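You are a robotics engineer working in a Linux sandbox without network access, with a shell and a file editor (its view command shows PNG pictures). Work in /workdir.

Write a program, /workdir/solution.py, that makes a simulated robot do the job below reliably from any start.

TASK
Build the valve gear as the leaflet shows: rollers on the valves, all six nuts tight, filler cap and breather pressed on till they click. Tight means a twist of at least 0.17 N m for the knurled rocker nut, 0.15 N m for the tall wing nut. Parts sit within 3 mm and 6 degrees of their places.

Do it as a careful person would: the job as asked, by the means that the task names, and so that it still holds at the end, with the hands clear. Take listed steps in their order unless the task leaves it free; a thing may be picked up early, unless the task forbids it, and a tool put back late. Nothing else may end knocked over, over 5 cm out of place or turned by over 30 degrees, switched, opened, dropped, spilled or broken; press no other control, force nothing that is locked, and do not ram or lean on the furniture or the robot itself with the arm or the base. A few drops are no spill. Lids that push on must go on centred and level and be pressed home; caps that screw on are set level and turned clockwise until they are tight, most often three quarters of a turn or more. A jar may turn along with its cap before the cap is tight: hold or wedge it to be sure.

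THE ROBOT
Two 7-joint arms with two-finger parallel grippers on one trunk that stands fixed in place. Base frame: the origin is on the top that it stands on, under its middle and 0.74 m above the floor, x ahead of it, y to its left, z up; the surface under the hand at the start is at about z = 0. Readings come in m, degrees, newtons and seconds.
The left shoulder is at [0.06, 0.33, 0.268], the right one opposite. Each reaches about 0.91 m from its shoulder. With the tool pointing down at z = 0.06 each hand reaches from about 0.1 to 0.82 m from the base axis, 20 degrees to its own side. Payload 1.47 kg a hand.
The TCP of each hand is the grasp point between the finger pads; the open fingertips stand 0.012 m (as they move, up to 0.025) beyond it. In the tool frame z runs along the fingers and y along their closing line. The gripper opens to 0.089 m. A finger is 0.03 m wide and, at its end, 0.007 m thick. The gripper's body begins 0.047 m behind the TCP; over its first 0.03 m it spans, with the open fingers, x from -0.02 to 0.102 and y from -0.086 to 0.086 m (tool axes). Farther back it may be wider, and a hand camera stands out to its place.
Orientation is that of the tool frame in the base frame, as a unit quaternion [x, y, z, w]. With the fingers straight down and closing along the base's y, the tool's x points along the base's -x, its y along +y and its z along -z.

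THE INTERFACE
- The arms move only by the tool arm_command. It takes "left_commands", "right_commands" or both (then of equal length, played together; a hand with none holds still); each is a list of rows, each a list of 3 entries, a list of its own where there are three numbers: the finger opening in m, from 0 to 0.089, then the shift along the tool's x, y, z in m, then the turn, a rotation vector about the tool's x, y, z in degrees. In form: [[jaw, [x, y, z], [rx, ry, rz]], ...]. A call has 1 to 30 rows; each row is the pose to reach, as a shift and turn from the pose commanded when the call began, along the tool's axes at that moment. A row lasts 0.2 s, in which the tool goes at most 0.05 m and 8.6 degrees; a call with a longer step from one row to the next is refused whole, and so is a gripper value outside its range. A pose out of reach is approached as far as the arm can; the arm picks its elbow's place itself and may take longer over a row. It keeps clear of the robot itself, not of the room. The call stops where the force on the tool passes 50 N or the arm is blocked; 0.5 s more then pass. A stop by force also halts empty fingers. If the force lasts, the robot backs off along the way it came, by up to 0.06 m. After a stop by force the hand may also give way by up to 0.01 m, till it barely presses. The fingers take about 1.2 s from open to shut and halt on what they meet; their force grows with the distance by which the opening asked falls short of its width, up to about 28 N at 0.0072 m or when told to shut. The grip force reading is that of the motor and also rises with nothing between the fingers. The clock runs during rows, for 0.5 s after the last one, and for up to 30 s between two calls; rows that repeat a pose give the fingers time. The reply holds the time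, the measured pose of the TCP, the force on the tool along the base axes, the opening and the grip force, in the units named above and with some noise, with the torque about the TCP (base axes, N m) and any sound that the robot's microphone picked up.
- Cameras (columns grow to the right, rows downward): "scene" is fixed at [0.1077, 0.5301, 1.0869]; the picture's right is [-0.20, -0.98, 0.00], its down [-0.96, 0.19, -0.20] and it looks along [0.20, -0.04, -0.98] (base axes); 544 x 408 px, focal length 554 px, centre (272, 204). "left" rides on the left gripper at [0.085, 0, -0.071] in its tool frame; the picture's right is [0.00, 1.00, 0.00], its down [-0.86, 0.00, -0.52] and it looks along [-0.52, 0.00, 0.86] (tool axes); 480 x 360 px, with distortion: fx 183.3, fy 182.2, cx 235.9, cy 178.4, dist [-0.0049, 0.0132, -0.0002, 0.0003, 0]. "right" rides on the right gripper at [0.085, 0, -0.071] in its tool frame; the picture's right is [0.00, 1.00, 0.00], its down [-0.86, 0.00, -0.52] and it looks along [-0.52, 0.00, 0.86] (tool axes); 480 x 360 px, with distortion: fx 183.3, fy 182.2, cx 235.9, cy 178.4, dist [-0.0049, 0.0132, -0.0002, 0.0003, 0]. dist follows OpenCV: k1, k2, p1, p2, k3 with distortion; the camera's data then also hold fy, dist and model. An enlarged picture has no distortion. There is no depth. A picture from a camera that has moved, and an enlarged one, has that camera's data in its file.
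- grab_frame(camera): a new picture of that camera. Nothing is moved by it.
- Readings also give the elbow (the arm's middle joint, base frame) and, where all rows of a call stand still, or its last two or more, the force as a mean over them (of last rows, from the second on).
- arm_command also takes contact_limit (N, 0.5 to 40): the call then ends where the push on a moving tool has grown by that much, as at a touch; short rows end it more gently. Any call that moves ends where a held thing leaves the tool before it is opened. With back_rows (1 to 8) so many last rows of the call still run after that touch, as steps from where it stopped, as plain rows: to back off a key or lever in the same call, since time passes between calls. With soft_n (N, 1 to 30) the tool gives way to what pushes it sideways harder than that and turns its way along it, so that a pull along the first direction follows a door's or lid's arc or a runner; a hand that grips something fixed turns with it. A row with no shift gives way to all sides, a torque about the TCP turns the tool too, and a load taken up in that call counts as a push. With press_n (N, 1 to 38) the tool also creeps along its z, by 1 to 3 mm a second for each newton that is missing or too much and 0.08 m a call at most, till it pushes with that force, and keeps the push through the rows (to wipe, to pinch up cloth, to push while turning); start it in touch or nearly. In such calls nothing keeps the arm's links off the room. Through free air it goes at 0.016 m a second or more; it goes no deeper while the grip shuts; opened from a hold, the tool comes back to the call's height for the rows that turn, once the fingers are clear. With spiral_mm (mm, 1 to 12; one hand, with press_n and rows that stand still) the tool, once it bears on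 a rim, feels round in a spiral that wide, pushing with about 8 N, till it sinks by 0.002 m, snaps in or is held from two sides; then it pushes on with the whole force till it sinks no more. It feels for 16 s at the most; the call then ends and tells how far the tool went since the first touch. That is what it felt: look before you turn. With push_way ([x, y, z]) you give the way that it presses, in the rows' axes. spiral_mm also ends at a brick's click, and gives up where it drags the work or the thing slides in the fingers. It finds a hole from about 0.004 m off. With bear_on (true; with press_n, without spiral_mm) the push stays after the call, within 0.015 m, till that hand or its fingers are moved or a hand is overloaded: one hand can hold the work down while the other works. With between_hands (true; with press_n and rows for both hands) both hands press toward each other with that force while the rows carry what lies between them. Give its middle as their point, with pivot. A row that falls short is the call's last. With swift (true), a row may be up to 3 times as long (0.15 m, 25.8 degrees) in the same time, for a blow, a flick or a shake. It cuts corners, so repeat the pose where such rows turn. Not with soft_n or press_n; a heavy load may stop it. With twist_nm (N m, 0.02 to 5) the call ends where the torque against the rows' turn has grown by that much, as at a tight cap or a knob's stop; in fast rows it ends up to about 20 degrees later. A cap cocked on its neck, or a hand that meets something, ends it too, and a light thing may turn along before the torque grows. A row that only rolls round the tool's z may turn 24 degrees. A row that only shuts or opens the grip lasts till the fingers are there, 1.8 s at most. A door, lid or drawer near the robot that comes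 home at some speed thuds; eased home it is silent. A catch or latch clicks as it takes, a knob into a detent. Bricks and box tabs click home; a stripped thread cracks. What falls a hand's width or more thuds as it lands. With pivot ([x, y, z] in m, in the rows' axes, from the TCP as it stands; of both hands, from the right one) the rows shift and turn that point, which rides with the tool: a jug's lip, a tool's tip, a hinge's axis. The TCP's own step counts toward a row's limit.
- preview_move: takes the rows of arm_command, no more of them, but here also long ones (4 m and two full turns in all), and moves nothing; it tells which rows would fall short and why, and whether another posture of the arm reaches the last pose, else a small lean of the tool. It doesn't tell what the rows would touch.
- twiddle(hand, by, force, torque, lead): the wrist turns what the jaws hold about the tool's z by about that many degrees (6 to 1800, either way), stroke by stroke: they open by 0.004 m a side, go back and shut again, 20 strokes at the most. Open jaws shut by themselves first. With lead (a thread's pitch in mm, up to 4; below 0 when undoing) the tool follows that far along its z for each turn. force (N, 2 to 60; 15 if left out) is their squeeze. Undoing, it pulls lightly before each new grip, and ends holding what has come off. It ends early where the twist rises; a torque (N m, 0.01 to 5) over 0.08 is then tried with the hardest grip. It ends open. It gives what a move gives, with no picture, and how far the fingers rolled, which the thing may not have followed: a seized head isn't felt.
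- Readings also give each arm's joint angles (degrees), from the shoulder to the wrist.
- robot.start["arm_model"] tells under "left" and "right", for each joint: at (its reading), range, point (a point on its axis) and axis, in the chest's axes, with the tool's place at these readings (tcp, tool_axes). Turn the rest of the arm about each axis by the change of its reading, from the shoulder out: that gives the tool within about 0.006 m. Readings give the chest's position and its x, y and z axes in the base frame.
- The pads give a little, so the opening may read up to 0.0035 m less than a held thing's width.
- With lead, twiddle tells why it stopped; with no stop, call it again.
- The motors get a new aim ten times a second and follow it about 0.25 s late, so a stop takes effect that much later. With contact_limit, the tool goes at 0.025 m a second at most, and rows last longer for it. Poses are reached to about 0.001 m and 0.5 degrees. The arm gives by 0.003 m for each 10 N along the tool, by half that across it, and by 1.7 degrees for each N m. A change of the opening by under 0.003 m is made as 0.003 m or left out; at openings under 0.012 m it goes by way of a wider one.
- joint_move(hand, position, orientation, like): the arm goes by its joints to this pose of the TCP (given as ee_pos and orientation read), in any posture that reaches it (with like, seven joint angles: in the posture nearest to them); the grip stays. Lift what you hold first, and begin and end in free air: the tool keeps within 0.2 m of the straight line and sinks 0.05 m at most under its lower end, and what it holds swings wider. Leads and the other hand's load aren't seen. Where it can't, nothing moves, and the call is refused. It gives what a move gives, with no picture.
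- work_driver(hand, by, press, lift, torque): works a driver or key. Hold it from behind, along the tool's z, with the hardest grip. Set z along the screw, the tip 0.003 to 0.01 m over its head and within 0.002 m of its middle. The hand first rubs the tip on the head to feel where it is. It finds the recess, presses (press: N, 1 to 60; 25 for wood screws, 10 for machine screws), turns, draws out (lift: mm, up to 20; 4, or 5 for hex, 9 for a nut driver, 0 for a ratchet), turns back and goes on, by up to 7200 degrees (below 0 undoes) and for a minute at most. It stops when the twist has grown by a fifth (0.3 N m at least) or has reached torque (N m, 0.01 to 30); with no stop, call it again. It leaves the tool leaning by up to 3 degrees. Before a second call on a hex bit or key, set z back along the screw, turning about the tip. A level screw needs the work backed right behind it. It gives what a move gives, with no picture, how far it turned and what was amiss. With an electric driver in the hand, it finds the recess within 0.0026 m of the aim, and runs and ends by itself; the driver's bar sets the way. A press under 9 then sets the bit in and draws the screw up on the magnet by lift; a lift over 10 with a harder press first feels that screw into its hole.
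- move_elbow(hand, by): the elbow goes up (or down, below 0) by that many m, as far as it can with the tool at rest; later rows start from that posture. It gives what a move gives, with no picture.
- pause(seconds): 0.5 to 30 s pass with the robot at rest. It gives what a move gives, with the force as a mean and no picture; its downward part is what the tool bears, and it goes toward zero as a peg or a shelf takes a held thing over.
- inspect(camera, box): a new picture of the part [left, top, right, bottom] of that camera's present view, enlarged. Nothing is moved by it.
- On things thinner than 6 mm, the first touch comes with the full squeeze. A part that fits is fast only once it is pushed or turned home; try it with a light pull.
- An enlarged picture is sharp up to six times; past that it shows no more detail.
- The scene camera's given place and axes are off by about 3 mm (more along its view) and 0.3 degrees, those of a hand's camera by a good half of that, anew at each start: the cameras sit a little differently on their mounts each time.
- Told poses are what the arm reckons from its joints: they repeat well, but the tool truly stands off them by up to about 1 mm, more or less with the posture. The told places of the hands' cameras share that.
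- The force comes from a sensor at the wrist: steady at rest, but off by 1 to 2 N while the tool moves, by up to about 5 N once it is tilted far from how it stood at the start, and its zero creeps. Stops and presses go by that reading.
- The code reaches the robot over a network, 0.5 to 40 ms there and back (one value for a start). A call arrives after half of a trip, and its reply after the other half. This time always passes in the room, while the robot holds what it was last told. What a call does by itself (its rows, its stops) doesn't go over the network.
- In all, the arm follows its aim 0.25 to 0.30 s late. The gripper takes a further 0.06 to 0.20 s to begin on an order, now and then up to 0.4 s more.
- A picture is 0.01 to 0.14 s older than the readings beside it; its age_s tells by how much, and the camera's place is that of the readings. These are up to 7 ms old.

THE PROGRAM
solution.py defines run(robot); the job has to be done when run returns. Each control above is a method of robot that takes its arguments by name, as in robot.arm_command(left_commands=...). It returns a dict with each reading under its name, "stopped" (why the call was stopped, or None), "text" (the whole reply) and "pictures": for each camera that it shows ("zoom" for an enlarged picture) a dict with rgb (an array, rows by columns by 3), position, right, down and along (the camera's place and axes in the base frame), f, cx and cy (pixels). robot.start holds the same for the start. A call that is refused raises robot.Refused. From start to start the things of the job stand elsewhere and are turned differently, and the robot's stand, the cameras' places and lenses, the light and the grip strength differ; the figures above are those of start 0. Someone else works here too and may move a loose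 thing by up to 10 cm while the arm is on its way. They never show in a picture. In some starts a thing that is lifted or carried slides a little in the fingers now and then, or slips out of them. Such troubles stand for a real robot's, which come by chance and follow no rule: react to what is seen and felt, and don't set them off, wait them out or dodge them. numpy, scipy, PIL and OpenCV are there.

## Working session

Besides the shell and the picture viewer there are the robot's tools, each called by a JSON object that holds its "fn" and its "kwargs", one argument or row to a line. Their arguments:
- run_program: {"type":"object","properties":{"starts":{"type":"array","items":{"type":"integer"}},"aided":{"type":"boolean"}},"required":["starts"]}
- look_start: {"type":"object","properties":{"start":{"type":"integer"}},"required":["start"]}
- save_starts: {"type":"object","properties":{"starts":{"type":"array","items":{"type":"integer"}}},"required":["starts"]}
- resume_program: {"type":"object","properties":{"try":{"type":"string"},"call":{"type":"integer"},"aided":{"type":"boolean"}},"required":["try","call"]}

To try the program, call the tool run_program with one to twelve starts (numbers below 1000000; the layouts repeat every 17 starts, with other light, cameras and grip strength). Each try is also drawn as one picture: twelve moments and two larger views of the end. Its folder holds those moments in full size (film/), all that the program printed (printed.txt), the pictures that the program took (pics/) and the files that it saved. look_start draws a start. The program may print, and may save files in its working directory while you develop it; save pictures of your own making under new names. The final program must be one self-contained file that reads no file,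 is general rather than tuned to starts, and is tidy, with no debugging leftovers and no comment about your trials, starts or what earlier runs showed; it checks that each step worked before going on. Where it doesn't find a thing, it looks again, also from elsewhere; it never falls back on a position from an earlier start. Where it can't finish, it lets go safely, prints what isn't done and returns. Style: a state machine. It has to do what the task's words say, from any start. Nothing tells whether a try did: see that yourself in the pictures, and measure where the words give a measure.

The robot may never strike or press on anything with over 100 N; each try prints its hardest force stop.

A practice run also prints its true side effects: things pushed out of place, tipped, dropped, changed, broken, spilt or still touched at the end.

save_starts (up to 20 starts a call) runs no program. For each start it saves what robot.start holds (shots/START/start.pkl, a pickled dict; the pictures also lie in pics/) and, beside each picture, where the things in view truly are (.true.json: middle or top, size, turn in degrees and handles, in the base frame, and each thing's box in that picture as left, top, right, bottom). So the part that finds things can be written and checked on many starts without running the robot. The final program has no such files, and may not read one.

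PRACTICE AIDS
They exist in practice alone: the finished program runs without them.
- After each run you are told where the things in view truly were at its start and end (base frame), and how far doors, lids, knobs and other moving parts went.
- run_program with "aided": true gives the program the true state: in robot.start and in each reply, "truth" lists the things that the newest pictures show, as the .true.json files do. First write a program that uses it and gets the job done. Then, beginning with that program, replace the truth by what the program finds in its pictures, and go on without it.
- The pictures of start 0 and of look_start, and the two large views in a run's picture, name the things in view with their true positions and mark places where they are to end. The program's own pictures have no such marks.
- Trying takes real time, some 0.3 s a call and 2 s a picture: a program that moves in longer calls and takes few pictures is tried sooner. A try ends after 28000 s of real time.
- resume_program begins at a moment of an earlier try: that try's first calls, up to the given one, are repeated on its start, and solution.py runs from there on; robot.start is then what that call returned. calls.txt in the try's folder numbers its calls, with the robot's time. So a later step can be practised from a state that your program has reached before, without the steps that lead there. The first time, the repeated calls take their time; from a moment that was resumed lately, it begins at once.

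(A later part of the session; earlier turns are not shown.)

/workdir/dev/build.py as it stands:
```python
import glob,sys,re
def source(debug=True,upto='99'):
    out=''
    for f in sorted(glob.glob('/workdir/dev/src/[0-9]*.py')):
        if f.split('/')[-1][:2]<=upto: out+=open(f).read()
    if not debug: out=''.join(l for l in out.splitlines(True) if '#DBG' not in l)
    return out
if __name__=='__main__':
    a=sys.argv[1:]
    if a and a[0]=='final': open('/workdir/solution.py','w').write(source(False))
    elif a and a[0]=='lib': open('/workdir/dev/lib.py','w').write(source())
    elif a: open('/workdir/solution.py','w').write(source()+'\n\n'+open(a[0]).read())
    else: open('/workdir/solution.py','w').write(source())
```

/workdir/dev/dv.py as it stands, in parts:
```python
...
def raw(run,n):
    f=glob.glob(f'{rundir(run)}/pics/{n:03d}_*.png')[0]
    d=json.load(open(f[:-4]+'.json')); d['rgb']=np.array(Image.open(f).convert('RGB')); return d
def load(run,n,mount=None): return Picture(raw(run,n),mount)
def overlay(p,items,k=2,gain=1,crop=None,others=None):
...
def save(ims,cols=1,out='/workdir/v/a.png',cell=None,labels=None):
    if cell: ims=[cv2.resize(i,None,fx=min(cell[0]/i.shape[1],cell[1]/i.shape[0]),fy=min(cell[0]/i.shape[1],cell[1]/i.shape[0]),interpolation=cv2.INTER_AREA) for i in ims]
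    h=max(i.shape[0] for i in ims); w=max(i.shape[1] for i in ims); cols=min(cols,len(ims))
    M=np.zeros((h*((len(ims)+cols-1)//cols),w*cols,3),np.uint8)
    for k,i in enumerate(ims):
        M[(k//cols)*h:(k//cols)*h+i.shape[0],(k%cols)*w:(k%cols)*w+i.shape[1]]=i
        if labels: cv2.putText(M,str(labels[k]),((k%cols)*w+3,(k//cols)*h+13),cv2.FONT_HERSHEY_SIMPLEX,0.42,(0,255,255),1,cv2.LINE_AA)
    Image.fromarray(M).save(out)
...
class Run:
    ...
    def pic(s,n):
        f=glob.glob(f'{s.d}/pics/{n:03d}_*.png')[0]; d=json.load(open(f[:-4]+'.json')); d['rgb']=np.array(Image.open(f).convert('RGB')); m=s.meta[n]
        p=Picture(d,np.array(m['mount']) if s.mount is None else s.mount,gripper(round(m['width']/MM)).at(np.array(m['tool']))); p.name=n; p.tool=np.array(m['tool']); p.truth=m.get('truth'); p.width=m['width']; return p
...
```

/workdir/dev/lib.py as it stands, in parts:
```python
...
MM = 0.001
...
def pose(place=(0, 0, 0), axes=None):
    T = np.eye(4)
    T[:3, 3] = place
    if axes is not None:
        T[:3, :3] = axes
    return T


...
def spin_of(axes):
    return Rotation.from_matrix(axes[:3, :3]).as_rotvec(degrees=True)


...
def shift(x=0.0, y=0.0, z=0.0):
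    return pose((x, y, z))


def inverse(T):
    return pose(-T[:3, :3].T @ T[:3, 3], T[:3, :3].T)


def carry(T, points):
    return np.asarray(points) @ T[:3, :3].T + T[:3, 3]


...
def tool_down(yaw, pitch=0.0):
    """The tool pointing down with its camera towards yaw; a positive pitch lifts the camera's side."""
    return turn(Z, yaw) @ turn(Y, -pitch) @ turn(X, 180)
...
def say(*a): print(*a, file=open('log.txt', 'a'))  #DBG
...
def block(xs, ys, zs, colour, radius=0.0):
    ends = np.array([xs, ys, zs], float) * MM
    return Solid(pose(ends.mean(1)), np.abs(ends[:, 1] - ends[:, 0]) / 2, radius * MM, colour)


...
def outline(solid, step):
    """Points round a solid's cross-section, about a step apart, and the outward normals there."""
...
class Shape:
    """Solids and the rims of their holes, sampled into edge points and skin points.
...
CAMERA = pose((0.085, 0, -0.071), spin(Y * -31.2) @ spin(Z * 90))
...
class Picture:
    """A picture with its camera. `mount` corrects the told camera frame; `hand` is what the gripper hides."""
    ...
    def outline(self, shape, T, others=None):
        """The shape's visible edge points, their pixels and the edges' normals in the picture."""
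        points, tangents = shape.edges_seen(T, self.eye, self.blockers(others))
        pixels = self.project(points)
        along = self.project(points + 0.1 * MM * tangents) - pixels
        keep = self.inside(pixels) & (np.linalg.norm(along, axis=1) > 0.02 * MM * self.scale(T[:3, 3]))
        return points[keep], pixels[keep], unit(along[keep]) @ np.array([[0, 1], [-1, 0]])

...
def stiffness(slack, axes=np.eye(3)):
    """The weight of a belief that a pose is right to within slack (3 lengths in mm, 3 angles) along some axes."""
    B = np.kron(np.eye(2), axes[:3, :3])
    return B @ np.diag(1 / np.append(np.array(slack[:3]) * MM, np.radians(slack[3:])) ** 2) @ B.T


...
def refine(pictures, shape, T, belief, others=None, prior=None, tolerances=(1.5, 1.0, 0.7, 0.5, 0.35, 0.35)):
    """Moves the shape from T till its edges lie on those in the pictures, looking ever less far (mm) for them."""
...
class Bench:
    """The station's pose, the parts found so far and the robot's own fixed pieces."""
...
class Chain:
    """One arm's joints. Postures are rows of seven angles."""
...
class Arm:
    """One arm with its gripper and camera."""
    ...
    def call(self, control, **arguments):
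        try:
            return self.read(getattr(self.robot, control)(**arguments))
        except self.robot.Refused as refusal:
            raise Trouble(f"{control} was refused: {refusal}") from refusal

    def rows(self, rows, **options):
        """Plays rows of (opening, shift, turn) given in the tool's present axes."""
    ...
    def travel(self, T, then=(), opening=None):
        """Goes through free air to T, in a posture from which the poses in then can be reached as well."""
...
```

```bash
cd /workdir && cat > dev/lg.sh <<'EOF'
#!/bin/bash
# lg.sh RUN FROM TO [width]: the log between two times, without the routine lines
awk -v a=$2 -v b=$3 '/^[0-9]+ cpu/{t=$1} t>=a && t<=b' /workdir/runs/$1/log.txt | grep -v -e '^   spot' -e '^  swing' -e 'CHOOSE' -e ' PLAN ' -e ' FASTEN ' -e ' CHECK ' -e ' MEASURE ' -e ' RECOVER ' -e '^chest' -e '^  true $' | sed 's/stopped in row [0-9]* (left hand): the force on the tool changed by as much as was asked.*/TOUCH/; s/left hand would fall short: row 1 (row 1://' | cut -c1-${4:-210}
EOF
chmod +x dev/lg.sh; dev/lg.sh 015_start3 250 760 | grep -v -e 'TROUBLE .* joint_move' | uniq | head -90
```

```text
  plan seat (327.1,330.0,83.6) yaw -49.3 tilt 1.2v pitch 0 open 0.02 0.5
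256 cpu25 PICK 17 pushrod
  pre-grasp 198 <(327.1,328.6,3.5) yaw -4.2 tilt 0.1 m59 e0.68 t0.95> [ 1.4 -0.5 -0. ]
  gripped 0.0081 [-0.1  0.1  0.1] [-0.3  0.1  0.2]
  true [-0.8  1.7  1.1] yaw 4 tilt 0/0.1
  hold 210 <(327.2,328.8,58.3) yaw -4.2 tilt 1.8 m66 e0.64 t0.79> [-0.8  0.1  0.1] [ 0.2 -1.8 -0. ] <(334.5,320.2,77.7) yaw 1.7 tilt 34.9 m98 e0.77 t0.82> [ 10.4   0.2 -19.3] [ 0.2 34.9 -0.2]
276 cpu25 FIT 17 pushrod
  true [ 2.5 -0.1  0.4] yaw 4 tilt 2/0.1
  hold 217 <(316.3,549.5,55.6) yaw -135.3 tilt 0.4 m55 e0.57 t0.95> [-0.8 -1.5 -0.5] [0.1 0.3 0.1] <(293.8,548.5,50.5) yaw -115.0 tilt 57.9 m62 e0.54 t0.90> [21.5 -2.6  5.2] [ 1.5 57.9 -2.7]
  head <(290.5,491.1,-0.3) yaw 0.0 tilt 0.1 m1367 e0.63 t0.95> [-0.1  0.  -0.5] error 1.6
  lowered 0 to 7.6 [-0.4  0.2 -1. ] [-0.07, 0.05, 0.0] TOUCH
  true [1.  1.1 0.4] yaw 5 tilt 3/0.3
  hold 229 <(316.1,551.0,54.4) yaw -135.2 tilt 0.2 m54 e0.61 t0.94> [-0.1  0.3 -0.4] [-0.1  0.1 -0. ] <(300.3,550.3,51.5) yaw -132.1 tilt 22.2 m59 e0.63 t0.91> [15.6 -0.4  2.9] [ 0.8 22.2 -0.8]
  head <(290.5,491.2,-0.3) yaw 0.0 tilt 0.1 m1344 e0.63 t0.94> [-0.1  0.1 -0.4] error 0.6
  lowered 1 to 2.4 [-0.4  0.1 -1.5] [0.0, -0.03, -0.01] TOUCH
  spiral to -0.0 01, 0.2679]
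stopped in row 2 (left hand): it sank and bears again, or is held from two sides; the commanded pose is now the measured one
  check 240 <(313.1,551.6,10.9) yaw -135.2 tilt 2.6 m28 e0.66 t1.00> [-2.5  0.6 -3.7] [0.3 2.6 0.1]
  examined pushrod guide [242, 244] <(473.2,512.7,-0.1) yaw 23.6 tilt 0.1 m520 e0.91 t0.86> from (473.1,512.1,2.7) yaw 23.8 tilt 2.2
  plan seat (473.2,512.7,23.4) yaw -156.4 tilt 0.1v pitch 0 open 0.07 1.1
326 cpu28 PICK 16 pushrod guide
  pre-grasp 250 <(473.4,512.7,-0.8) yaw 23.7 tilt 0.7 m240 e0.91 t0.78> [ 0.2 -0.  -0.7]
  gripped 0.058 [-0.1  0.1  0. ] [ 0.7 -0.7  0.6]
  true [0.5 0.5 0.7] yaw 0 tilt 0/0.7
  hold 264 <(475.0,512.0,52.5) yaw 23.8 tilt 0.5 m143 e0.78 t0.54> [-1.1 -1.1  0.9] [ 0.1  0.2 -0.1] <(477.2,513.6,49.8) yaw 23.2 tilt 1.8 m133 e0.72 t0.56> [-3.7 -0.5  3.5] [ 0.2 -1.2  0.5]
352 cpu28 FIT 16 pushrod guide
356 cpu28 FIT 16 pushrod guide
358 cpu28 FIT 16 pushrod guide
360 cpu29 LAY_DOWN 16 pushrod guide
  laid (471.2,511.6,-1.5) yaw 30.0 tilt 0.2 [0.  0.  0.2]
  examined pushrod guide [279, 284] <(380.2,497.7,-0.1) yaw 112.8 tilt 0.0 m471 e0.84 t0.91> from (394.1,496.8,7.8) yaw 103.1 tilt 84.9
  plan move (380.2,497.7,27.2) yaw 22.8 tilt 0.0v pitch 0 open 0.028 1.3
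383 cpu33 PICK 16 pushrod guide
  pre-grasp 288 <(380.5,497.9,-0.4) yaw 112.8 tilt 0.7 m234 e0.93 t0.96> [ 0.3  0.2 -0.3]
  gripped 0.0161 [-0.4 -0.1  0. ] [-0.   0.1  0. ]
  true [-0.8  0.4  0.2] yaw -180 tilt 0/0.7
  hold 301 <(380.9,496.7,54.5) yaw 112.6 tilt 0.8 m108 e0.78 t0.58> [-0.4  0.9  0.3] [0.1 0.2 0.1] <(380.1,496.3,53.6) yaw 112.6 tilt 0.2 m109 e0.79 t0.58> [-1.1  0.9  1.2] [ 0.2 -0.5  0.2]
406 cpu33 LAY_DOWN 16 pushrod guide
  laid (410.2,491.5,-0.6) yaw 120.0 tilt 0.1 [0.2 0.3 0.3]
  examined pushrod guide [309, 311] <(410.3,491.2,-0.3) yaw 120.1 tilt 0.2 m522 e0.93 t0.94> from (410.2,491.5,-0.6) yaw 120.0 tilt 0.1
  examined pushrod guide [313, 315] <(470.4,510.7,-0.3) yaw 30.1 tilt 0.2 m516 e0.92 t0.91> from (471.2,511.6,-1.5) yaw 30.0 tilt 0.2
  plan seat (410.2,491.2,25.1) yaw -59.9 tilt 0.2v pitch 0 open 0.07 0.6
425 cpu37 PICK 16 pushrod guide
  pre-grasp 318 <(410.3,491.2,-1.1) yaw 119.9 tilt 0.3 m269 e0.94 t0.86> [-0.  -0.  -0.8]
  gripped 0.058 [ 0.   0.1 -0.2] [-0.3  0.3  0.5]
  true [-0.8  0.8  1.6] yaw -180 tilt 0/0.2
  hold 329 <(410.2,491.7,52.9) yaw 120.0 tilt 0.4 m156 e0.82 t0.53> [-0.7  0.2  0.5] [-0.1  0.6 -0. ] <(410.2,491.8,52.8) yaw 120.0 tilt 1.0 m159 e0.83 t0.53> [-0.8  0.2  0.6] [-0.1  1.2 -0.1]
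441 cpu37 FIT 16 pushrod guide
  true [-0.3  0.8  1.4] yaw -180 tilt 1/0.5
  hold 337 <(314.5,450.5,89.3) yaw 179.9 tilt 0.5 m-4 e0.69 t0.04> [-0.8  0.8  0.3] [-0.1 -0.   0.1] <(320.2,451.4,76.2) yaw -179.8 tilt 46.7 m32 e0.28 t0.62> [ 5.2 -0.1 13.3] [ -0.  -46.2   0.3]
  head <(290.6,491.3,-0.6) yaw -0.1 tilt 0.0 m1125 e0.56 t0.78> [-0.   0.3 -0.7] error 1.1
  lowered 0 to -1.3 [-0.4  0.1  0.7] [-0.02, -0.02, 0.0] TOUCH
  check 346 <(316.2,451.0,48.5) yaw -179.6 tilt 1.0 m76 e0.76 t0.45> [ 0.6 -0.1 -1.7] [-0.5  0.8  0.4]
  plan seat (470.4,510.8,25.1) yaw 30.1 tilt 0.2v pitch 0 open 0.07 0.6
463 cpu37 PICK 15 pushrod guide
  pre-grasp 349 <(470.0,510.6,-1.0) yaw 30.1 tilt 0.2 m233 e0.95 t0.71> [-0.4 -0.1 -0.7]
  gripped 0.058 [-0.2  0.5 -0.1] [ 0.2 -0.2  0.4]
  true [ 1.1 -0.   1. ] yaw -0 tilt 0/0.2
  hold 359 <(470.1,508.8,53.4) yaw 30.5 tilt 0.4 m97 e0.71 t0.43> [-0.4  1.2  0.6] [-0.2  0.1 -0.4] <(470.0,508.7,53.2) yaw 30.7 tilt 0.6 m99 e0.72 t0.43> [-0.6  1.2  0.8] [-0.4 -0.1 -0.6]
478 cpu38 FIT 15 pushrod guide
  true [0.4 0.9 1.8] yaw 0 tilt 1/0.3
  hold 367 <(315.9,531.2,88.7) yaw 0.1 tilt 0.4 m-0 e0.73 t0.02> [ 0.3 -0.1  0.5] [ 0.1 -0.1 -0.2] <(334.5,531.0,86.3) yaw 0.0 tilt 51.5 m22 e0.28 t0.62> [18.9  0.   2.9] [ 0.3 51.6 -0.6]
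  head <(290.7,491.0,-0.6) yaw -0.0 tilt 0.1 m1031 e0.57 t0.75> [ 0.1 -0.  -0.7] error 0.3
  lowered 0 to -1.4 [-0.3  0.6  0.7] [-0.07, 0.0, 0.01] None
  check 376 <(316.5,531.6,48.4) yaw -0.4 tilt 1.1 m64 e0.76 t0.39> [ 0.9  0.6 -1.7] [-0.   1.  -0.4]
  examined rocker [378, 380] <(157.2,762.5,-0.2) yaw 131.9 tilt 0.0 m472 e0.71 t0.85> from (157.5,763.2,-1.3) yaw 131.9 tilt 3.4
  plan seat (157.2,762.5,29.1) yaw -48.1 tilt 0.0v pitch 0 open 0.033 0.1
505 cpu41 PICK 14 rocker
  pre-grasp 383 <(157.2,762.1,-0.3) yaw 131.9 tilt 0.6 m225 e0.70 t0.89> [-0.  -0.4 -0.2]
  gripped 0.0208 [0.2 0.5 0.4] [ 0.2 -0.1  0.2]
  true [-1.3  1.8  0.7] yaw 0 tilt 0/0.6
  hold 394 <(157.1,761.7,54.4) yaw 131.5 tilt 0.8 m112 e0.59 t0.56> [-0.1  0.5  0.4] [0.2 0.2 0.3] <(156.6,762.3,53.6) yaw 131.4 tilt 0.5 m117 e0.61 t0.56> [-0.9  0.4  1.1] [ 0.3 -0.3  0.3]
522 cpu41 FIT 14 rocker
  true [ 1.1 -0.8  0.7] yaw 1 tilt 1/0.2
  hold 404 <(291.9,430.6,105.9) yaw 0.6 tilt 0.7 m88 e0.52 t0.55> [-1.4 -1.3 -0.1] [-0.5  0.2 -0.3] <(305.7,431.1,94.3) yaw -0.9 tilt 6.7 m74 e0.43 t0.57> [-15.1  -1.   11.5] [-0.4 -6.9  1.2]
  head <(290.3,490.9,-0.2) yaw 0.0 tilt 0.0 m1582 e0.55 t0.85> [-0.3 -0.1 -0.3] error 1.8
  lowered 0 to 21.8 [-0.2  0.2 -0.4] [-0.04, -0.03, 0.0] TOUCH
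  true [-0.2  0.7  0.6] yaw 0 tilt 1/0.1
  hold 417 <(291.0,431.0,105.5) yaw -0.4 tilt 0.1 m101 e0.56 t0.55> [-0.1 -0.2  0.4] [-0.1  0.1  0.3] <(292.1,431.1,104.6) yaw -0.4 tilt 0.6 m106 e0.57 t0.56> [-1.2 -0.1  1.3] [-0.4 -0.5  0.4]
  head <(290.2,490.9,-0.3) yaw -0.0 tilt 0.0 m1529 e0.54 t0.86> [-0.4 -0.1 -0.4] error 0.9
  lowered 1 to -0.3 [-0.3  0.2  0.9] [-0.03, 0.03, -0.01] TOUCH
  check 425 <(290.3,430.5,76.9) yaw 0.2 tilt 1.7 m211 e0.69 t0.87> [-0.4 -0.6 -1.1] [-1.4  0.9  0.2]
  examined rocker [427, 429] <(281.0,736.6,5.2) yaw 9.0 tilt 0.2 m434 e0.60 t0.95> from (282.8,736.2,5.2) yaw 9.4 tilt 3.3
  plan seat (280.9,736.6,34.5) yaw -171.0 tilt 0.2v pitch 0 open 0.033 0.2
566 cpu44 PICK 13 rocker
  pre-grasp 432 <(280.9,736.6,6.0) yaw 9.4 tilt 1.2 m206 e0.62 t0.91> [-0.1  0.   0.8]
  gripped 0.0208 [-0.2  0.1  0.3] [-0.2  0.9  0.1]
  true [0.3 0.1 1.4] yaw -0 tilt 4/1.2
  hold 444 <(280.8,735.7,61.7) yaw 9.4 tilt 1.9 m109 e0.61 t0.53> [-0.1 -1.1 -0.6] [-0.4 -1.  -0. ] <(282.6,736.2,60.5) yaw 9.3 tilt 4.2 m112 e0.62 t0.52> [-1.9 -0.9  0.7] [-1.  -3.4  0.2]
583 cpu45 FIT 13 rocker
```

```bash
cd /workdir && cat > dev/t.py <<'EOF'
from dv import *
R=Run('015_start3'); ims=[]
for n in (250,288,383):
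    p=R.pic(n); print(p.width, p.size, p.f)
    ims.append(overlay(p,[],1,2.0))
d=pickle.load(open('/workdir/shots/3/start.pkl','rb'))['pictures']['left']; p=Picture(d)
ims.append(cv2.resize(overlay(p,[],1,2.0)[150:330,116:356],None,fx=2,fy=2,interpolation=cv2.INTER_CUBIC))
save(ims,2)
EOF
./py dev/t.py
```

```text
0.0697 [480 358] [776.6 776.6]
0.0281 [480 358] [679.4 679.4]
0.0328 [480 358] [604.3 604.3]
```

View /workdir/v/a.png

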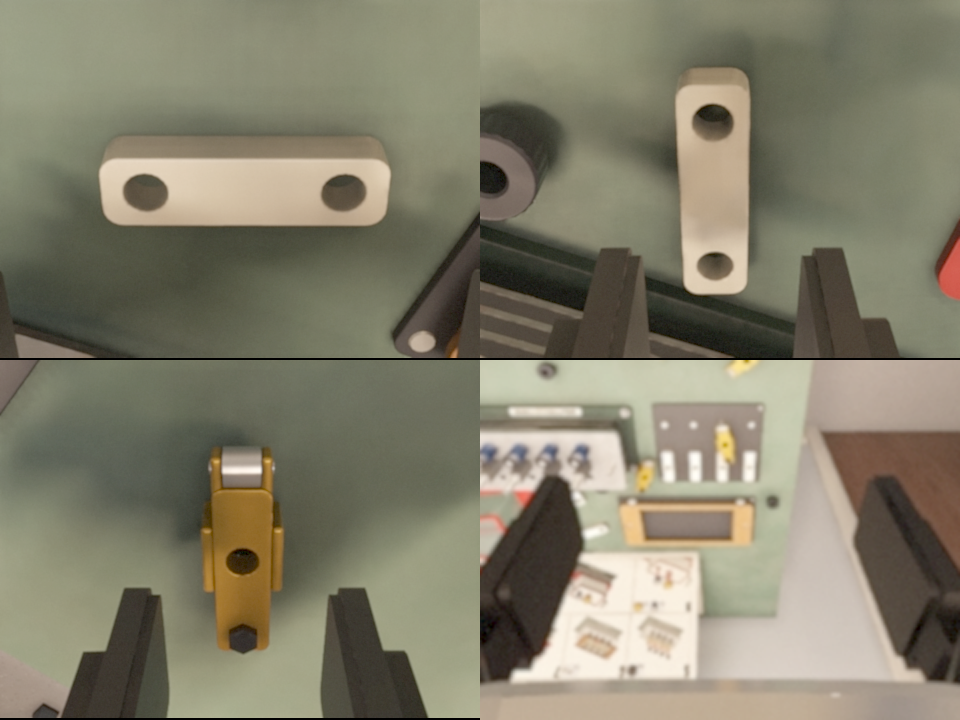

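```bash
cd /workdir && cat > dev/t.py <<'EOF'
from dv import *
from scipy.optimize import minimize
def tipz(o): return np.sqrt(55**2-(o/2-9)**2)-30
def fingers(o,a=15,t=7,p=2,d=1.5,c=8,k=13,e=11,b=15):
    h,tip=o/2,tipz(o); L=[]
    for s in (-1,1):
        L+=[block((-a,a),(s*(h+p),s*(h+t)),(tip-30,tip),'black'),block((-b,b),(s*h,s*(h+p)),(tip-30,tip-d),'black'),block((-c,c),(s*(h+t),s*(h+k)),(tip-30,tip-e),'black')]
    return Shape(L,step=1.0)
R=Run('015_start3'); ims=[]
for n in (288,383):
    p=R.pic(n); p.hand=None; sh=fingers(p.width/MM)
    T=refine([p],sh,p.tool,stiffness((2,2,2,.2,.2,.2)))
    print((inverse(p.tool)@T)[:3,3]*1e3)
    ims.append(overlay(p,[(sh,T)],3,2.2)[650:,250:1300])
save(ims,1)
EOF
./py dev/t.py
```

```text
[0.1463 1.2342 0.1072]
[ 1.6787  0.3596 -0.9504]
```

View /workdir/v/a.png

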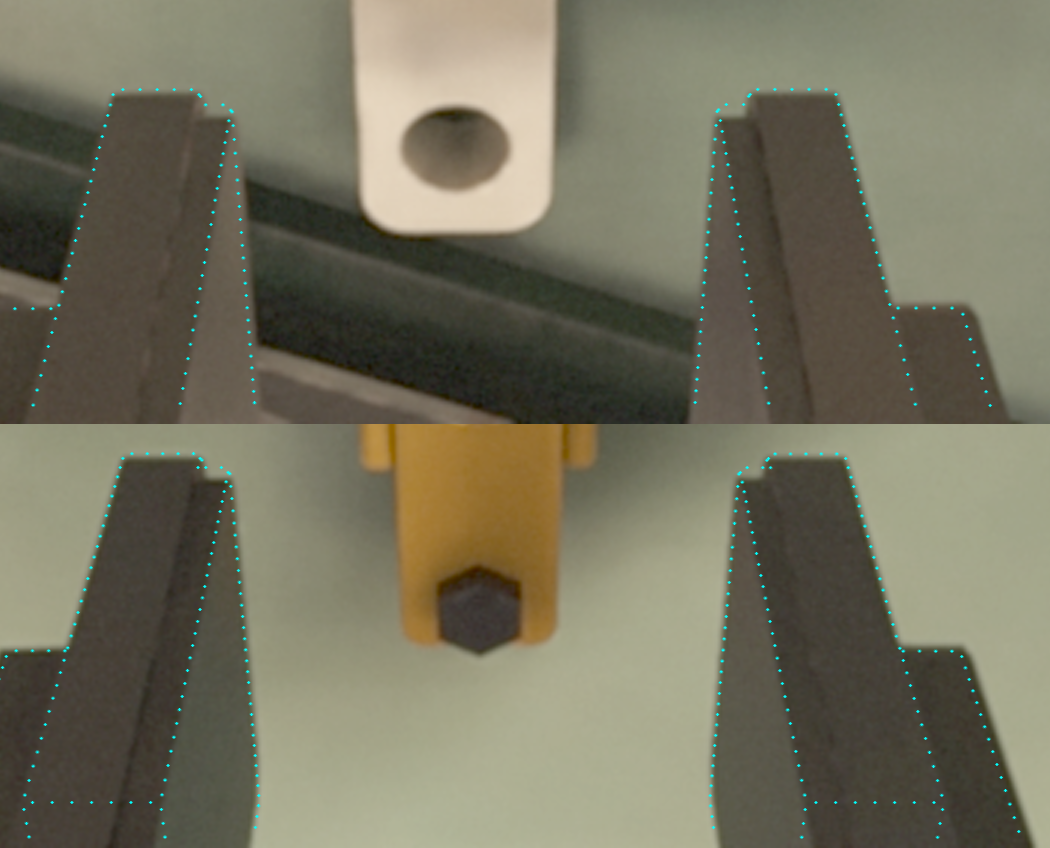

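```bash
cd /workdir && cat > dev/t.py <<'EOF'
from dv import *
import re
def tipz(o): return np.sqrt(55**2-(o/2-9)**2)-30
def finger(o,s,a=15,t=7,p=2.2,d=2,c=8,k=13,e=11,b=15):
    h,tip=o/2,tipz(o)
    return [block((-a,a),(s*(h+p),s*(h+t)),(tip-30,tip),'black'),block((-b,b),(s*h,s*(h+p)),(tip-30,tip-d),'black'),block((-c,c),(s*(h+t),s*(h+k)),(tip-30,tip-e),'black')]
for run in ('015_start3','015_start10'):
  R=Run(run)
  for l in R.log:
    if 'pre-grasp' in l:
        n=int(l.split()[1]); p=R.pic(n); p.hand=None
        cam=inverse(p.tool)@p.told; out=[]
        for s in (-1,1):
            sh=Shape(finger(p.width/MM,s),step=1.0)
            if len(p.outline(sh,p.tool)[0])<25: continue
            T=refine([p],sh,p.tool,stiffness((2,2,.01,.01,.01,.01),p.tool)); out.append(((inverse(p.tool)@T)[:2,3]*1e3).round(2))
        print(n,p.width,(cam[:3,3]*1e3).round(1),spin_of(inverse(CAMERA)@cam).round(2),p.middle.round(1),*out)
  print((np.array(R.meta[n]['mount'])[:3,3]*1e3).round(1))
print({k:v for k,v in raw(15,3).items() if k!='rgb'})
EOF
./py dev/t.py
```

```text
64 0.0195 [ 84.2   0.1 -70.7] [-0.03  0.07  0.05] [243.7 217.2] [-1.2  -0.07] [-1.24  0.23]
104 0.0195 [ 86.5   0.3 -70.7] [ 0.11 -0.02  0.06] [239.  217.2] [1.33 0.14] [1.34 0.2 ]
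146 0.0195 [ 86.2  -0.7 -70.9] [-0.01 -0.07  0.02] [244.  220.4] [ 0.66 -0.95] [ 0.64 -0.85]
198 0.0195 [ 86.2   0.6 -71.1] [ 0.21 -0.04 -0.08] [239.  217.2] [1.56 0.44] [1.23 0.54]
250 0.0697 [ 85.3  -1.2 -71. ] [-0.01 -0.01 -0.03] [239.1 167.3]
288 0.0281 [ 85.1   1.1 -70.8] [ 0.1   0.13 -0.  ] [242.9 187.6] [0.3  1.32] [0.38 1.13]
318 0.0699 [ 86.3   0.3 -70.8] [0.1  0.02 0.03] [243.7 166.4]
349 0.0699 [ 84.9   1.1 -71. ] [0.07 0.02 0.02] [239.1 163.2]
383 0.0328 [ 86.    0.4 -71. ] [ 0.14  0.03 -0.06] [245.7 173.2] [1.01 0.24] [1.17 0.44]
432 0.0328 [ 85.1  -1.  -71.1] [-0.01  0.01 -0.06] [235.8 173.2] [-0.5 -1.4] [-0.21 -0.92]
468 0.0328 [ 84.   -0.8 -70.9] [ 0.    0.08 -0.01] [239.2 176.6] [-1.15 -0.76] [-1.07 -0.62]
[ 0.2  0.2 -1. ]
54 0.0204 [ 85.6  -1.4 -71.2] [-0.09  0.07 -0.05] [243.7 217.2] [-1.22 -1.58] [-1.12 -1.24]
112 0.0197 [ 86.3   0.  -71.1] [ 0.1   0.09 -0.13] [248.2 221.6] [-0.16 -0.24] [-0.01  0.25]
164 0.0204 [ 86.4  -1.  -71.2] [-0.07  0.07 -0.11] [244.  220.4] [-0.44 -1.28] [-0.38 -0.62]
205 0.0204 [ 85.   -1.5 -71.3] [ 0.01  0.16 -0.12] [239.  220.4] [ 0.8  -1.34] [-1.63 -1.07]
273 0.0697 [ 84.1  -0.8 -71.2] [ 0.02  0.1  -0.01] [243.4 167.3]
316 0.07 [ 85.   -1.4 -71.2] [ 0.05  0.09 -0.13] [243.4 171.9]
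355 0.07 [ 85.8   1.  -71.2] [ 0.11 -0.04 -0.13] [239.  166.4]
396 0.07 [ 84.   -0.9 -70.9] [-0.03  0.13 -0.02] [239.1 163.2]
[-1.2 -0.5  1.8]Traceback (most recent call last):
  File "/workdir/dev/t.py", line 19, in <module>
    print({k:v for k,v in raw(15,3).items() if k!='rgb'})
                          ~~~^^^^^^
  File "/workdir/dev/dv.py", line 10, in raw
    f=glob.glob(f'{rundir(run)}/pics/{n:03d}_*.png')[0]
      ~~~~~~~~~~~~~~~~~~~~~~~~~~~~~~~~~~~~~~~~~~~~~~^^^
IndexError: list index out of range
```

```bash
cd /workdir && sed -n 30,48p runs/015_start3/trace.txt | cut -c1-190; cat runs/015_start3/pics/064_*.json | head -c 600; echo; ls runs/015_start3/pics | sed -n 118,132p | tr '\n' ' '; grep -n "'n': 64," runs/015_start3/pictures.txt | cut -c1-300
```

```text
102.7 101 l n2  (326.2,209.5,108.1) yaw 107.7 tilt 0.5v w0.0195 F[-0.2, 0.3, 0.3] T[-0.03, -0.04, 0.01] q[26, -24, -1, 161, -1, 43, 133] 
103.7 101 l n2  (326.7,210.8,108.0) yaw 108.2 tilt 0.5v w0.0195 F[0.1, 0.0, 0.0] T[0.0, 0.01, 0.01] q[25, -24, -1, 161, -1, 43, 133] 
104.6 102 l n2  (326.2,209.5,107.9) yaw 108.2 tilt 0.5v w0.0195 F[0.1, 0.0, 0.1] T[0.01, 0.01, 0.01] q[25, -24, -1, 161, -1, 43, 133] 
105.6 102 l n2  (326.7,210.7,107.9) yaw 108.2 tilt 0.5v w0.0195 F[-0.1, 0.1, -0.1] T[-0.01, -0.02, 0.0] q[25, -24, -1, 161, -1, 43, 133] 
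108.1 103 l n10 {'contact_limit': 5} (326.8,210.3,82.8) yaw 107.7 tilt 0.9v w0.0195 F[0.0, 0.2, 0.0] T[-0.02, -0.01, 0.0] q[25, -19, -1, 163, -1, 37, 133] 
109.1 104 l n2  (326.7,210.4,82.8) yaw 108.2 tilt 0.5v w0.0195 F[0.0, 0.3, 0.0] T[-0.04, -0.01, 0.01] q[25, -19, -1, 163, -1, 36, 133] 
110.4 105 l n2  (325.5,210.1,82.7) yaw 108.2 tilt 0.5v w0.0075 F[-0.1, 0.5, 0.1] T[-0.06, -0.02, 0.01] q[25, -19, -1, 163, 0, 36, 133] 
112.8 107 l n9 {'contact_limit': 12} (325.9,210.2,113.5) yaw 108.2 tilt 0.5v w0.0075 F[-0.2, 0.2, -0.4] T[-0.02, -0.04, 0.0] q[27, -25, -3, 161, -2, 44, 134] 
113.7 107 l n2  (325.2,210.4,138.4) yaw 108.2 tilt 0.5v w0.0075 F[-0.1, 0.3, -0.2] T[-0.04, -0.03, 0.01] q[26, -28, -2, 159, -2, 50, 134] 
119.3 112 l n24  (316.2,430.1,164.6) yaw 0.2 tilt 1.7v w0.0075 F[-0.3, 0.2, -0.2] T[-0.02, -0.04, 0.01] q[34, -58, -50, 157, -44, 73, 17] 
120.3 113 l n2  (315.8,430.8,164.6) yaw 0.2 tilt 1.7v w0.0075 F[0.0, 0.3, -0.5] T[-0.04, 0.0, 0.01] q[34, -58, -50, 157, -44, 73, 17] 
122.6 114 l n9 {'contact_limit': 4} (316.1,430.7,135.5) yaw 0.2 tilt 1.7v w0.0075 F[-0.1, 0.3, -0.2] T[-0.03, -0.01, 0.01] q[34, -55, -55, 160, -48, 67, 17] 
123.7 115 l n2  (315.7,431.6,134.3) yaw 0.2 tilt 0.9v w0.0075 F[-0.3, 0.3, -0.3] T[-0.03, -0.05, 0.01] q[34, -55, -56, 160, -47, 67, 16] 
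124.7 116 l n2  (316.5,432.0,135.4) yaw 0.2 tilt 0.9v w0.0075 F[-0.1, 0.1, -0.1] T[0.0, -0.01, 0.01] q[34, -55, -55, 160, -47, 67, 16] 
125.6 117 l n2  (316.4,431.8,135.2) yaw 0.2 tilt 0.7v w0.0075 F[0.2, 0.1, -0.1] T[-0.01, 0.03, 0.01] q[35, -55, -56, 159, -48, 68, 17] 
126.6 117 l n2  (316.2,431.8,135.0) yaw 0.2 tilt 0.9v w0.0075 F[-0.1, 0.2, -0.2] T[-0.01, -0.02, 0.0] q[35, -56, -56, 160, -48, 68, 17] 
132.0 120 l n23 {'contact_limit': 4} (315.2,431.7,92.9) yaw 0.2 tilt 0.9v w0.0075 F[-0.3, 0.4, 0.2] T[0.01, 0.02, 0.0] q[36, -50, -64, 163, -54, 58, 18] stopped in row 23 (left hand): the fo
133.4 121 l n2  (315.2,431.7,92.9) yaw 0.2 tilt 0.9v w0.0164 F[0.1, 0.1, -0.1] T[-0.01, 0.01, 0.0] q[36, -50, -64, 163, -54, 58, 18] 
135.1 122 l n6  (315.4,431.7,153.0) yaw 0.2 tilt 0.9v w0.0164 F[-0.2, 0.2, -0.4] T[-0.02, -0.04, 0.0] q[34, -56, -52, 158, -45, 70, 16] 
{"position": [0.3004, 0.2886, 0.2004], "right": [0.9498, 0.3128, 0.004], "down": [0.2666, -0.8162, 0.5127], "along": [0.1637, -0.4859, -0.8585], "f": 836.3, "cx": 244.2, "cy": 217.7, "age_s": 0.078}
315_zoom.png 318_zoom.json 318_zoom.png 329_zoom.json 329_zoom.png 337_zoom.json 337_zoom.png 346_zoom.json 346_zoom.png 349_zoom.json 349_zoom.png 359_zoom.json 359_zoom.png 367_zoom.json 367_zoom.png 21:{'n': 64, 't': 100.7, 'tool': [[-0.31286, 0.9498, 0.00028, 0.3267], [0.94977, 0.31285, 0.00721, 0.2091], [0.00676, 0.00252, -0.99997, 0.1291], [0.0, 0.0, 0.0, 1.0]], 'width': 0.0195, 'mount': [[1.0, -5e-05, 0.00014, 0.00017], [5e-05, 1.0, 0.00031, 0.0002], [-0.00014, -0.00031, 1.0, -0.00101], [0.
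```

```bash
cd /workdir && cat > dev/t.py <<'EOF'
from dv import *
for run in ('015_start3','015_start10','015_start0'):
  R=Run(run); D=[]
  for n,m in R.meta.items():
    d=json.load(open(glob.glob(f'{R.d}/pics/{n:03d}_*.json')[0])); T=np.array(m['tool'])
    D.append((np.array(d['position'])-carry(T,CAMERA[:3,3]))*1e3)
  D=np.array(D); print(run,D.mean(0).round(2),D.std(0).round(2)); print(D[:60:3,:2].round(1).tolist())
for s in (0,3,10):
  st=pickle.load(open(f'/workdir/shots/{s}/start.pkl','rb'))
  for side in ('left','right'):
    T=pose(st[side+'_ee_pos'],Rotation.from_quat(st[side+'_orientation']).as_matrix()); print(s,side,((np.array(st['pictures'][side]['position'])-carry(T,CAMERA[:3,3]))*1e3).round(1))
EOF
./py dev/t.py
```

```text
015_start3 [ 0.4  -1.03  0.04] [0.2  0.19 0.16]
[[0.4, -0.7], [0.5, -1.5], [0.1, -1.0], [0.4, -0.9], [0.6, -0.9], [0.1, -0.9], [0.3, -1.3], [0.5, -0.9], [0.6, -1.0], [0.1, -1.2], [0.6, -1.0], [0.4, -1.0], [0.4, -1.1], [0.4, -1.3], [0.1, -0.9], [0.1, -0.7], [0.4, -1.1], [0.3, -1.1], [0.5, -1.2], [0.3, -1.2]]
015_start10 [ 0.42 -1.39  0.14] [0.2  0.2  0.15]
[[0.0, -1.0], [0.7, -1.6], [0.5, -1.4], [0.5, -1.4], [0.5, -1.8], [0.4, -1.4], [0.8, -1.2], [0.5, -1.4], [0.5, -1.2], [0.4, -1.1], [0.9, -1.4], [0.4, -1.3], [0.3, -1.4], [0.9, -1.4], [0.6, -1.4], [0.5, -1.1], [0.5, -1.5], [0.3, -1.4], [0.2, -2.0], [0.1, -1.2]]
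015_start0 [ 0.4  -1.01  0.02] [0.19 0.22 0.2 ]
[[0.2, -1.1], [0.3, -1.2], [0.5, -1.1], [0.3, -1.1], [0.5, -1.0], [0.1, -1.1], [0.6, -1.1], [0.4, -0.8], [0.8, -1.2], [-0.0, -0.9], [0.5, -1.1], [0.5, -0.8], [0.6, -0.9], [0.3, -0.9], [0.4, -1.1], [0.5, -0.9], [0.2, -0.4], [0.8, -1.0], [0.4, -1.0]]
0 left [ 0.3 -1.5 -0.1]
0 right [0.1 0.2 0.1]
3 left [ 0.5 -1.4 -0.1]
3 right [-0.1  0.2 -0.2]
10 left [ 0.8 -1.3  0.3]
10 right [ 0.2 -0.   0.2]
```

```bash
cd /workdir && cat > dev/x1.py <<'EOF'
def run(robot):
    bench = Bench([Chain(robot.start, side).foot for side in ("left", "right")]); arm = Arm(robot, "left", bench)
    arm.travel(shift(0.3267, 0.21, 0.25) @ tool_down(108))
    base = arm.T.copy(); c = np.zeros(3)
    def rep(tag): say(tag, (c*1e3).round(1), '->', ((inverse(base) @ arm.T)[:3, 3]*1e3).round(1), spin_of(inverse(base) @ arm.T).round(2))
    for k in range(2): arm.call('pause', seconds=1); rep('pause')
    for d in [(0.3,0,0)]*4+[(-0.3,0,0)]*4+[(0.7,0,0),(-0.7,0,0)]*2+[(0,0,0)]*2+[(0,0.7,0),(0,-0.7,0)]*2+[(0,0,0),(2,0,0),(-2,0,0),(0,0,0),(10,0,0),(-10,0,0),(0,0,0),(0,0,20),(0,0,-20),(0,0,0)]:
        d = np.array(d)*MM; c += d
        arm.rows([(0.089, d, (0,0,0))]*2); rep('move')
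    r = robot.inspect(camera='left', box=[100,100,300,250]); say(list(r), r['text'])
EOF
python3 dev/build.py dev/x1.py
```

```text
(no output)
```

{"fn": "run_program", "kwargs": {
  "starts": [3],
  "aided": true
}}

```text
start 3: the program ran to its end; ended at 34 s after 32 calls; force stops 0; side effects: none; picture: runs/016_start3/film.png
truly, at the start (base frame, m): pushrod middle [0.326, 0.33, 0.039], turned -90.0 degrees; rocker arm middle [0.281, 0.738, 0.017], turned -81.0 degrees; pushrod middle [0.326, 0.29, 0.039], turned -90.0 degrees; rocker arm middle [0.127, 0.668, 0.01], turned 58.0 degrees; pushrod middle [0.326, 0.25, 0.039], turned -90.0 degrees; rocker arm middle [0.343, 0.618, 0.013], turned -108.0 degrees; pushrod middle [0.326, 0.21, 0.039], turned -90.0 degrees; rocker arm middle [0.156, 0.764, 0.01], turned 42.0 degrees; pushrod guide middle [0.38, 0.499, 0.005], turned -157.0 degrees; pushrod guide middle [0.473, 0.514, 0.005], turned -66.0 degrees; cork gasket middle [0.45, 0.677, 0.014], turned -90.0 degrees; clear rocker cover middle [0.431, 0.335, 0.043], turned -82.0 degrees; knurled rocker nut middle [0.368, 0.549, 0.008], turned -126.0 degrees; knurled rocker nut middle [0.075, 0.567, 0.008], turned -60.0 degrees; knurled rocker nut middle [0.173, 0.511, 0.008], turned -45.0 degrees; knurled rocker nut middle [0.402, 0.815, 0.008], turned -80.0 degrees
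truly, at the end (base frame, m): pushrod middle [0.326, 0.33, 0.039], turned -90.0 degrees; rocker arm middle [0.281, 0.738, 0.017], turned -81.0 degrees; pushrod middle [0.326, 0.29, 0.039], turned -90.0 degrees; rocker arm middle [0.127, 0.668, 0.01], turned 58.0 degrees; pushrod middle [0.326, 0.25, 0.039], turned -90.0 degrees; rocker arm middle [0.343, 0.618, 0.013], turned -108.0 degrees; pushrod middle [0.326, 0.21, 0.039], turned -90.0 degrees; rocker arm middle [0.156, 0.764, 0.01], turned 42.0 degrees; pushrod guide middle [0.38, 0.499, 0.005], turned -157.0 degrees; pushrod guide middle [0.473, 0.514, 0.005], turned -66.0 degrees; cork gasket middle [0.45, 0.677, 0.014], turned -90.0 degrees; clear rocker cover middle [0.431, 0.335, 0.043], turned -82.0 degrees; knurled rocker nut middle [0.368, 0.549, 0.008], turned -126.0 degrees; knurled rocker nut middle [0.075, 0.567, 0.008], turned -60.0 degrees; knurled rocker nut middle [0.173, 0.511, 0.008], turned -45.0 degrees; knurled rocker nut middle [0.402, 0.815, 0.008], turned -80.0 degrees
```

```bash
cd /workdir && cat runs/016_start3/log.txt | cut -c1-300
```

```text
pause [0. 0. 0.] -> [ 0.3 -0.1  0. ] [-0.16 -0.03 -0.  ]
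pause [0. 0. 0.] -> [ 0.3 -0.1  0. ] [-0.16 -0.03 -0.  ]
move [0.3 0.  0. ] -> [ 0.3 -0.1  0. ] [-0.16 -0.03 -0.  ]
move [0.6 0.  0. ] -> [ 1.7  0.8 -0.1] [0. 0. 0.]
move [0.9 0.  0. ] -> [ 1.6  0.7 -0.1] [-0.16 -0.03 -0.  ]
move [1.2 0.  0. ] -> [ 1.6  0.7 -0.1] [-0.16 -0.03 -0.  ]
move [0.9 0.  0. ] -> [ 1.6  0.7 -0.1] [-0.16 -0.03 -0.  ]
move [0.6 0.  0. ] -> [ 1.6  0.7 -0.1] [-0.16 -0.03 -0.  ]
move [0.3 0.  0. ] -> [ 1.6  0.7 -0.1] [-0.16 -0.03 -0.  ]
move [0. 0. 0.] -> [ 0.2  1.  -0.1] [-0.16 -0.03 -0.  ]
move [0.7 0.  0. ] -> [1.4 0.9 0.2] [-0.16 -0.03 -0.  ]
move [0. 0. 0.] -> [ 0.5  0.9 -0.1] [-0.16 -0.03 -0.  ]
move [0.7 0.  0. ] -> [ 1.6  0.8 -1. ] [-0.16 -0.03 -0.  ]
move [0. 0. 0.] -> [ 0.6  0.7 -1. ] [-0.16 -0.03 -0.  ]
move [0. 0. 0.] -> [ 0.6  0.7 -1. ] [-0.16 -0.03 -0.  ]
move [0. 0. 0.] -> [ 0.6  0.7 -1. ] [-0.16 -0.03 -0.  ]
move [0.  0.7 0. ] -> [ 0.6  0.7 -1. ] [-0.16 -0.03 -0.  ]
move [0. 0. 0.] -> [ 0.6  0.7 -1. ] [-0.16 -0.03 -0.  ]
move [0.  0.7 0. ] -> [ 0.6  0.7 -1. ] [-0.16 -0.03 -0.  ]
move [0. 0. 0.] -> [ 0.6  0.7 -1. ] [-0.16 -0.03 -0.  ]
move [0. 0. 0.] -> [ 0.6  0.7 -1. ] [-0.16 -0.03 -0.  ]
move [2. 0. 0.] -> [ 2.5  0.6 -0.5] [-0.16 -0.03 -0.  ]
move [0. 0. 0.] -> [ 0.4  1.  -0.7] [-0.16 -0.03 -0.  ]
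move [0. 0. 0.] -> [ 0.5  1.  -0.7] [-0.16 -0.03 -0.  ]
move [10.  0.  0.] -> [10.2 -0.1 -0.8] [-0.16 -0.03 -0.  ]
move [0. 0. 0.] -> [ 0.5  0.9 -0.6] [-0.16 -0.03 -0.  ]
move [0. 0. 0.] -> [ 0.7  0.8 -0.6] [-0.16 -0.03 -0.  ]
move [ 0.  0. 20.] -> [ 0.8  0.1 19.7] [-0.16 -0.03 -0.  ]
move [0. 0. 0.] -> [ 0.9  0.5 -0.9] [-0.16 -0.03 -0.  ]
move [0. 0. 0.] -> [ 0.8  0.5 -0.7] [-0.16 -0.03 -0.  ]
['stopped', 'text', '2.37 times; it has an f, cx and cy of its own', 'truth', 'pictures'] 2.37 times; it has an f, cx and cy of its own
```

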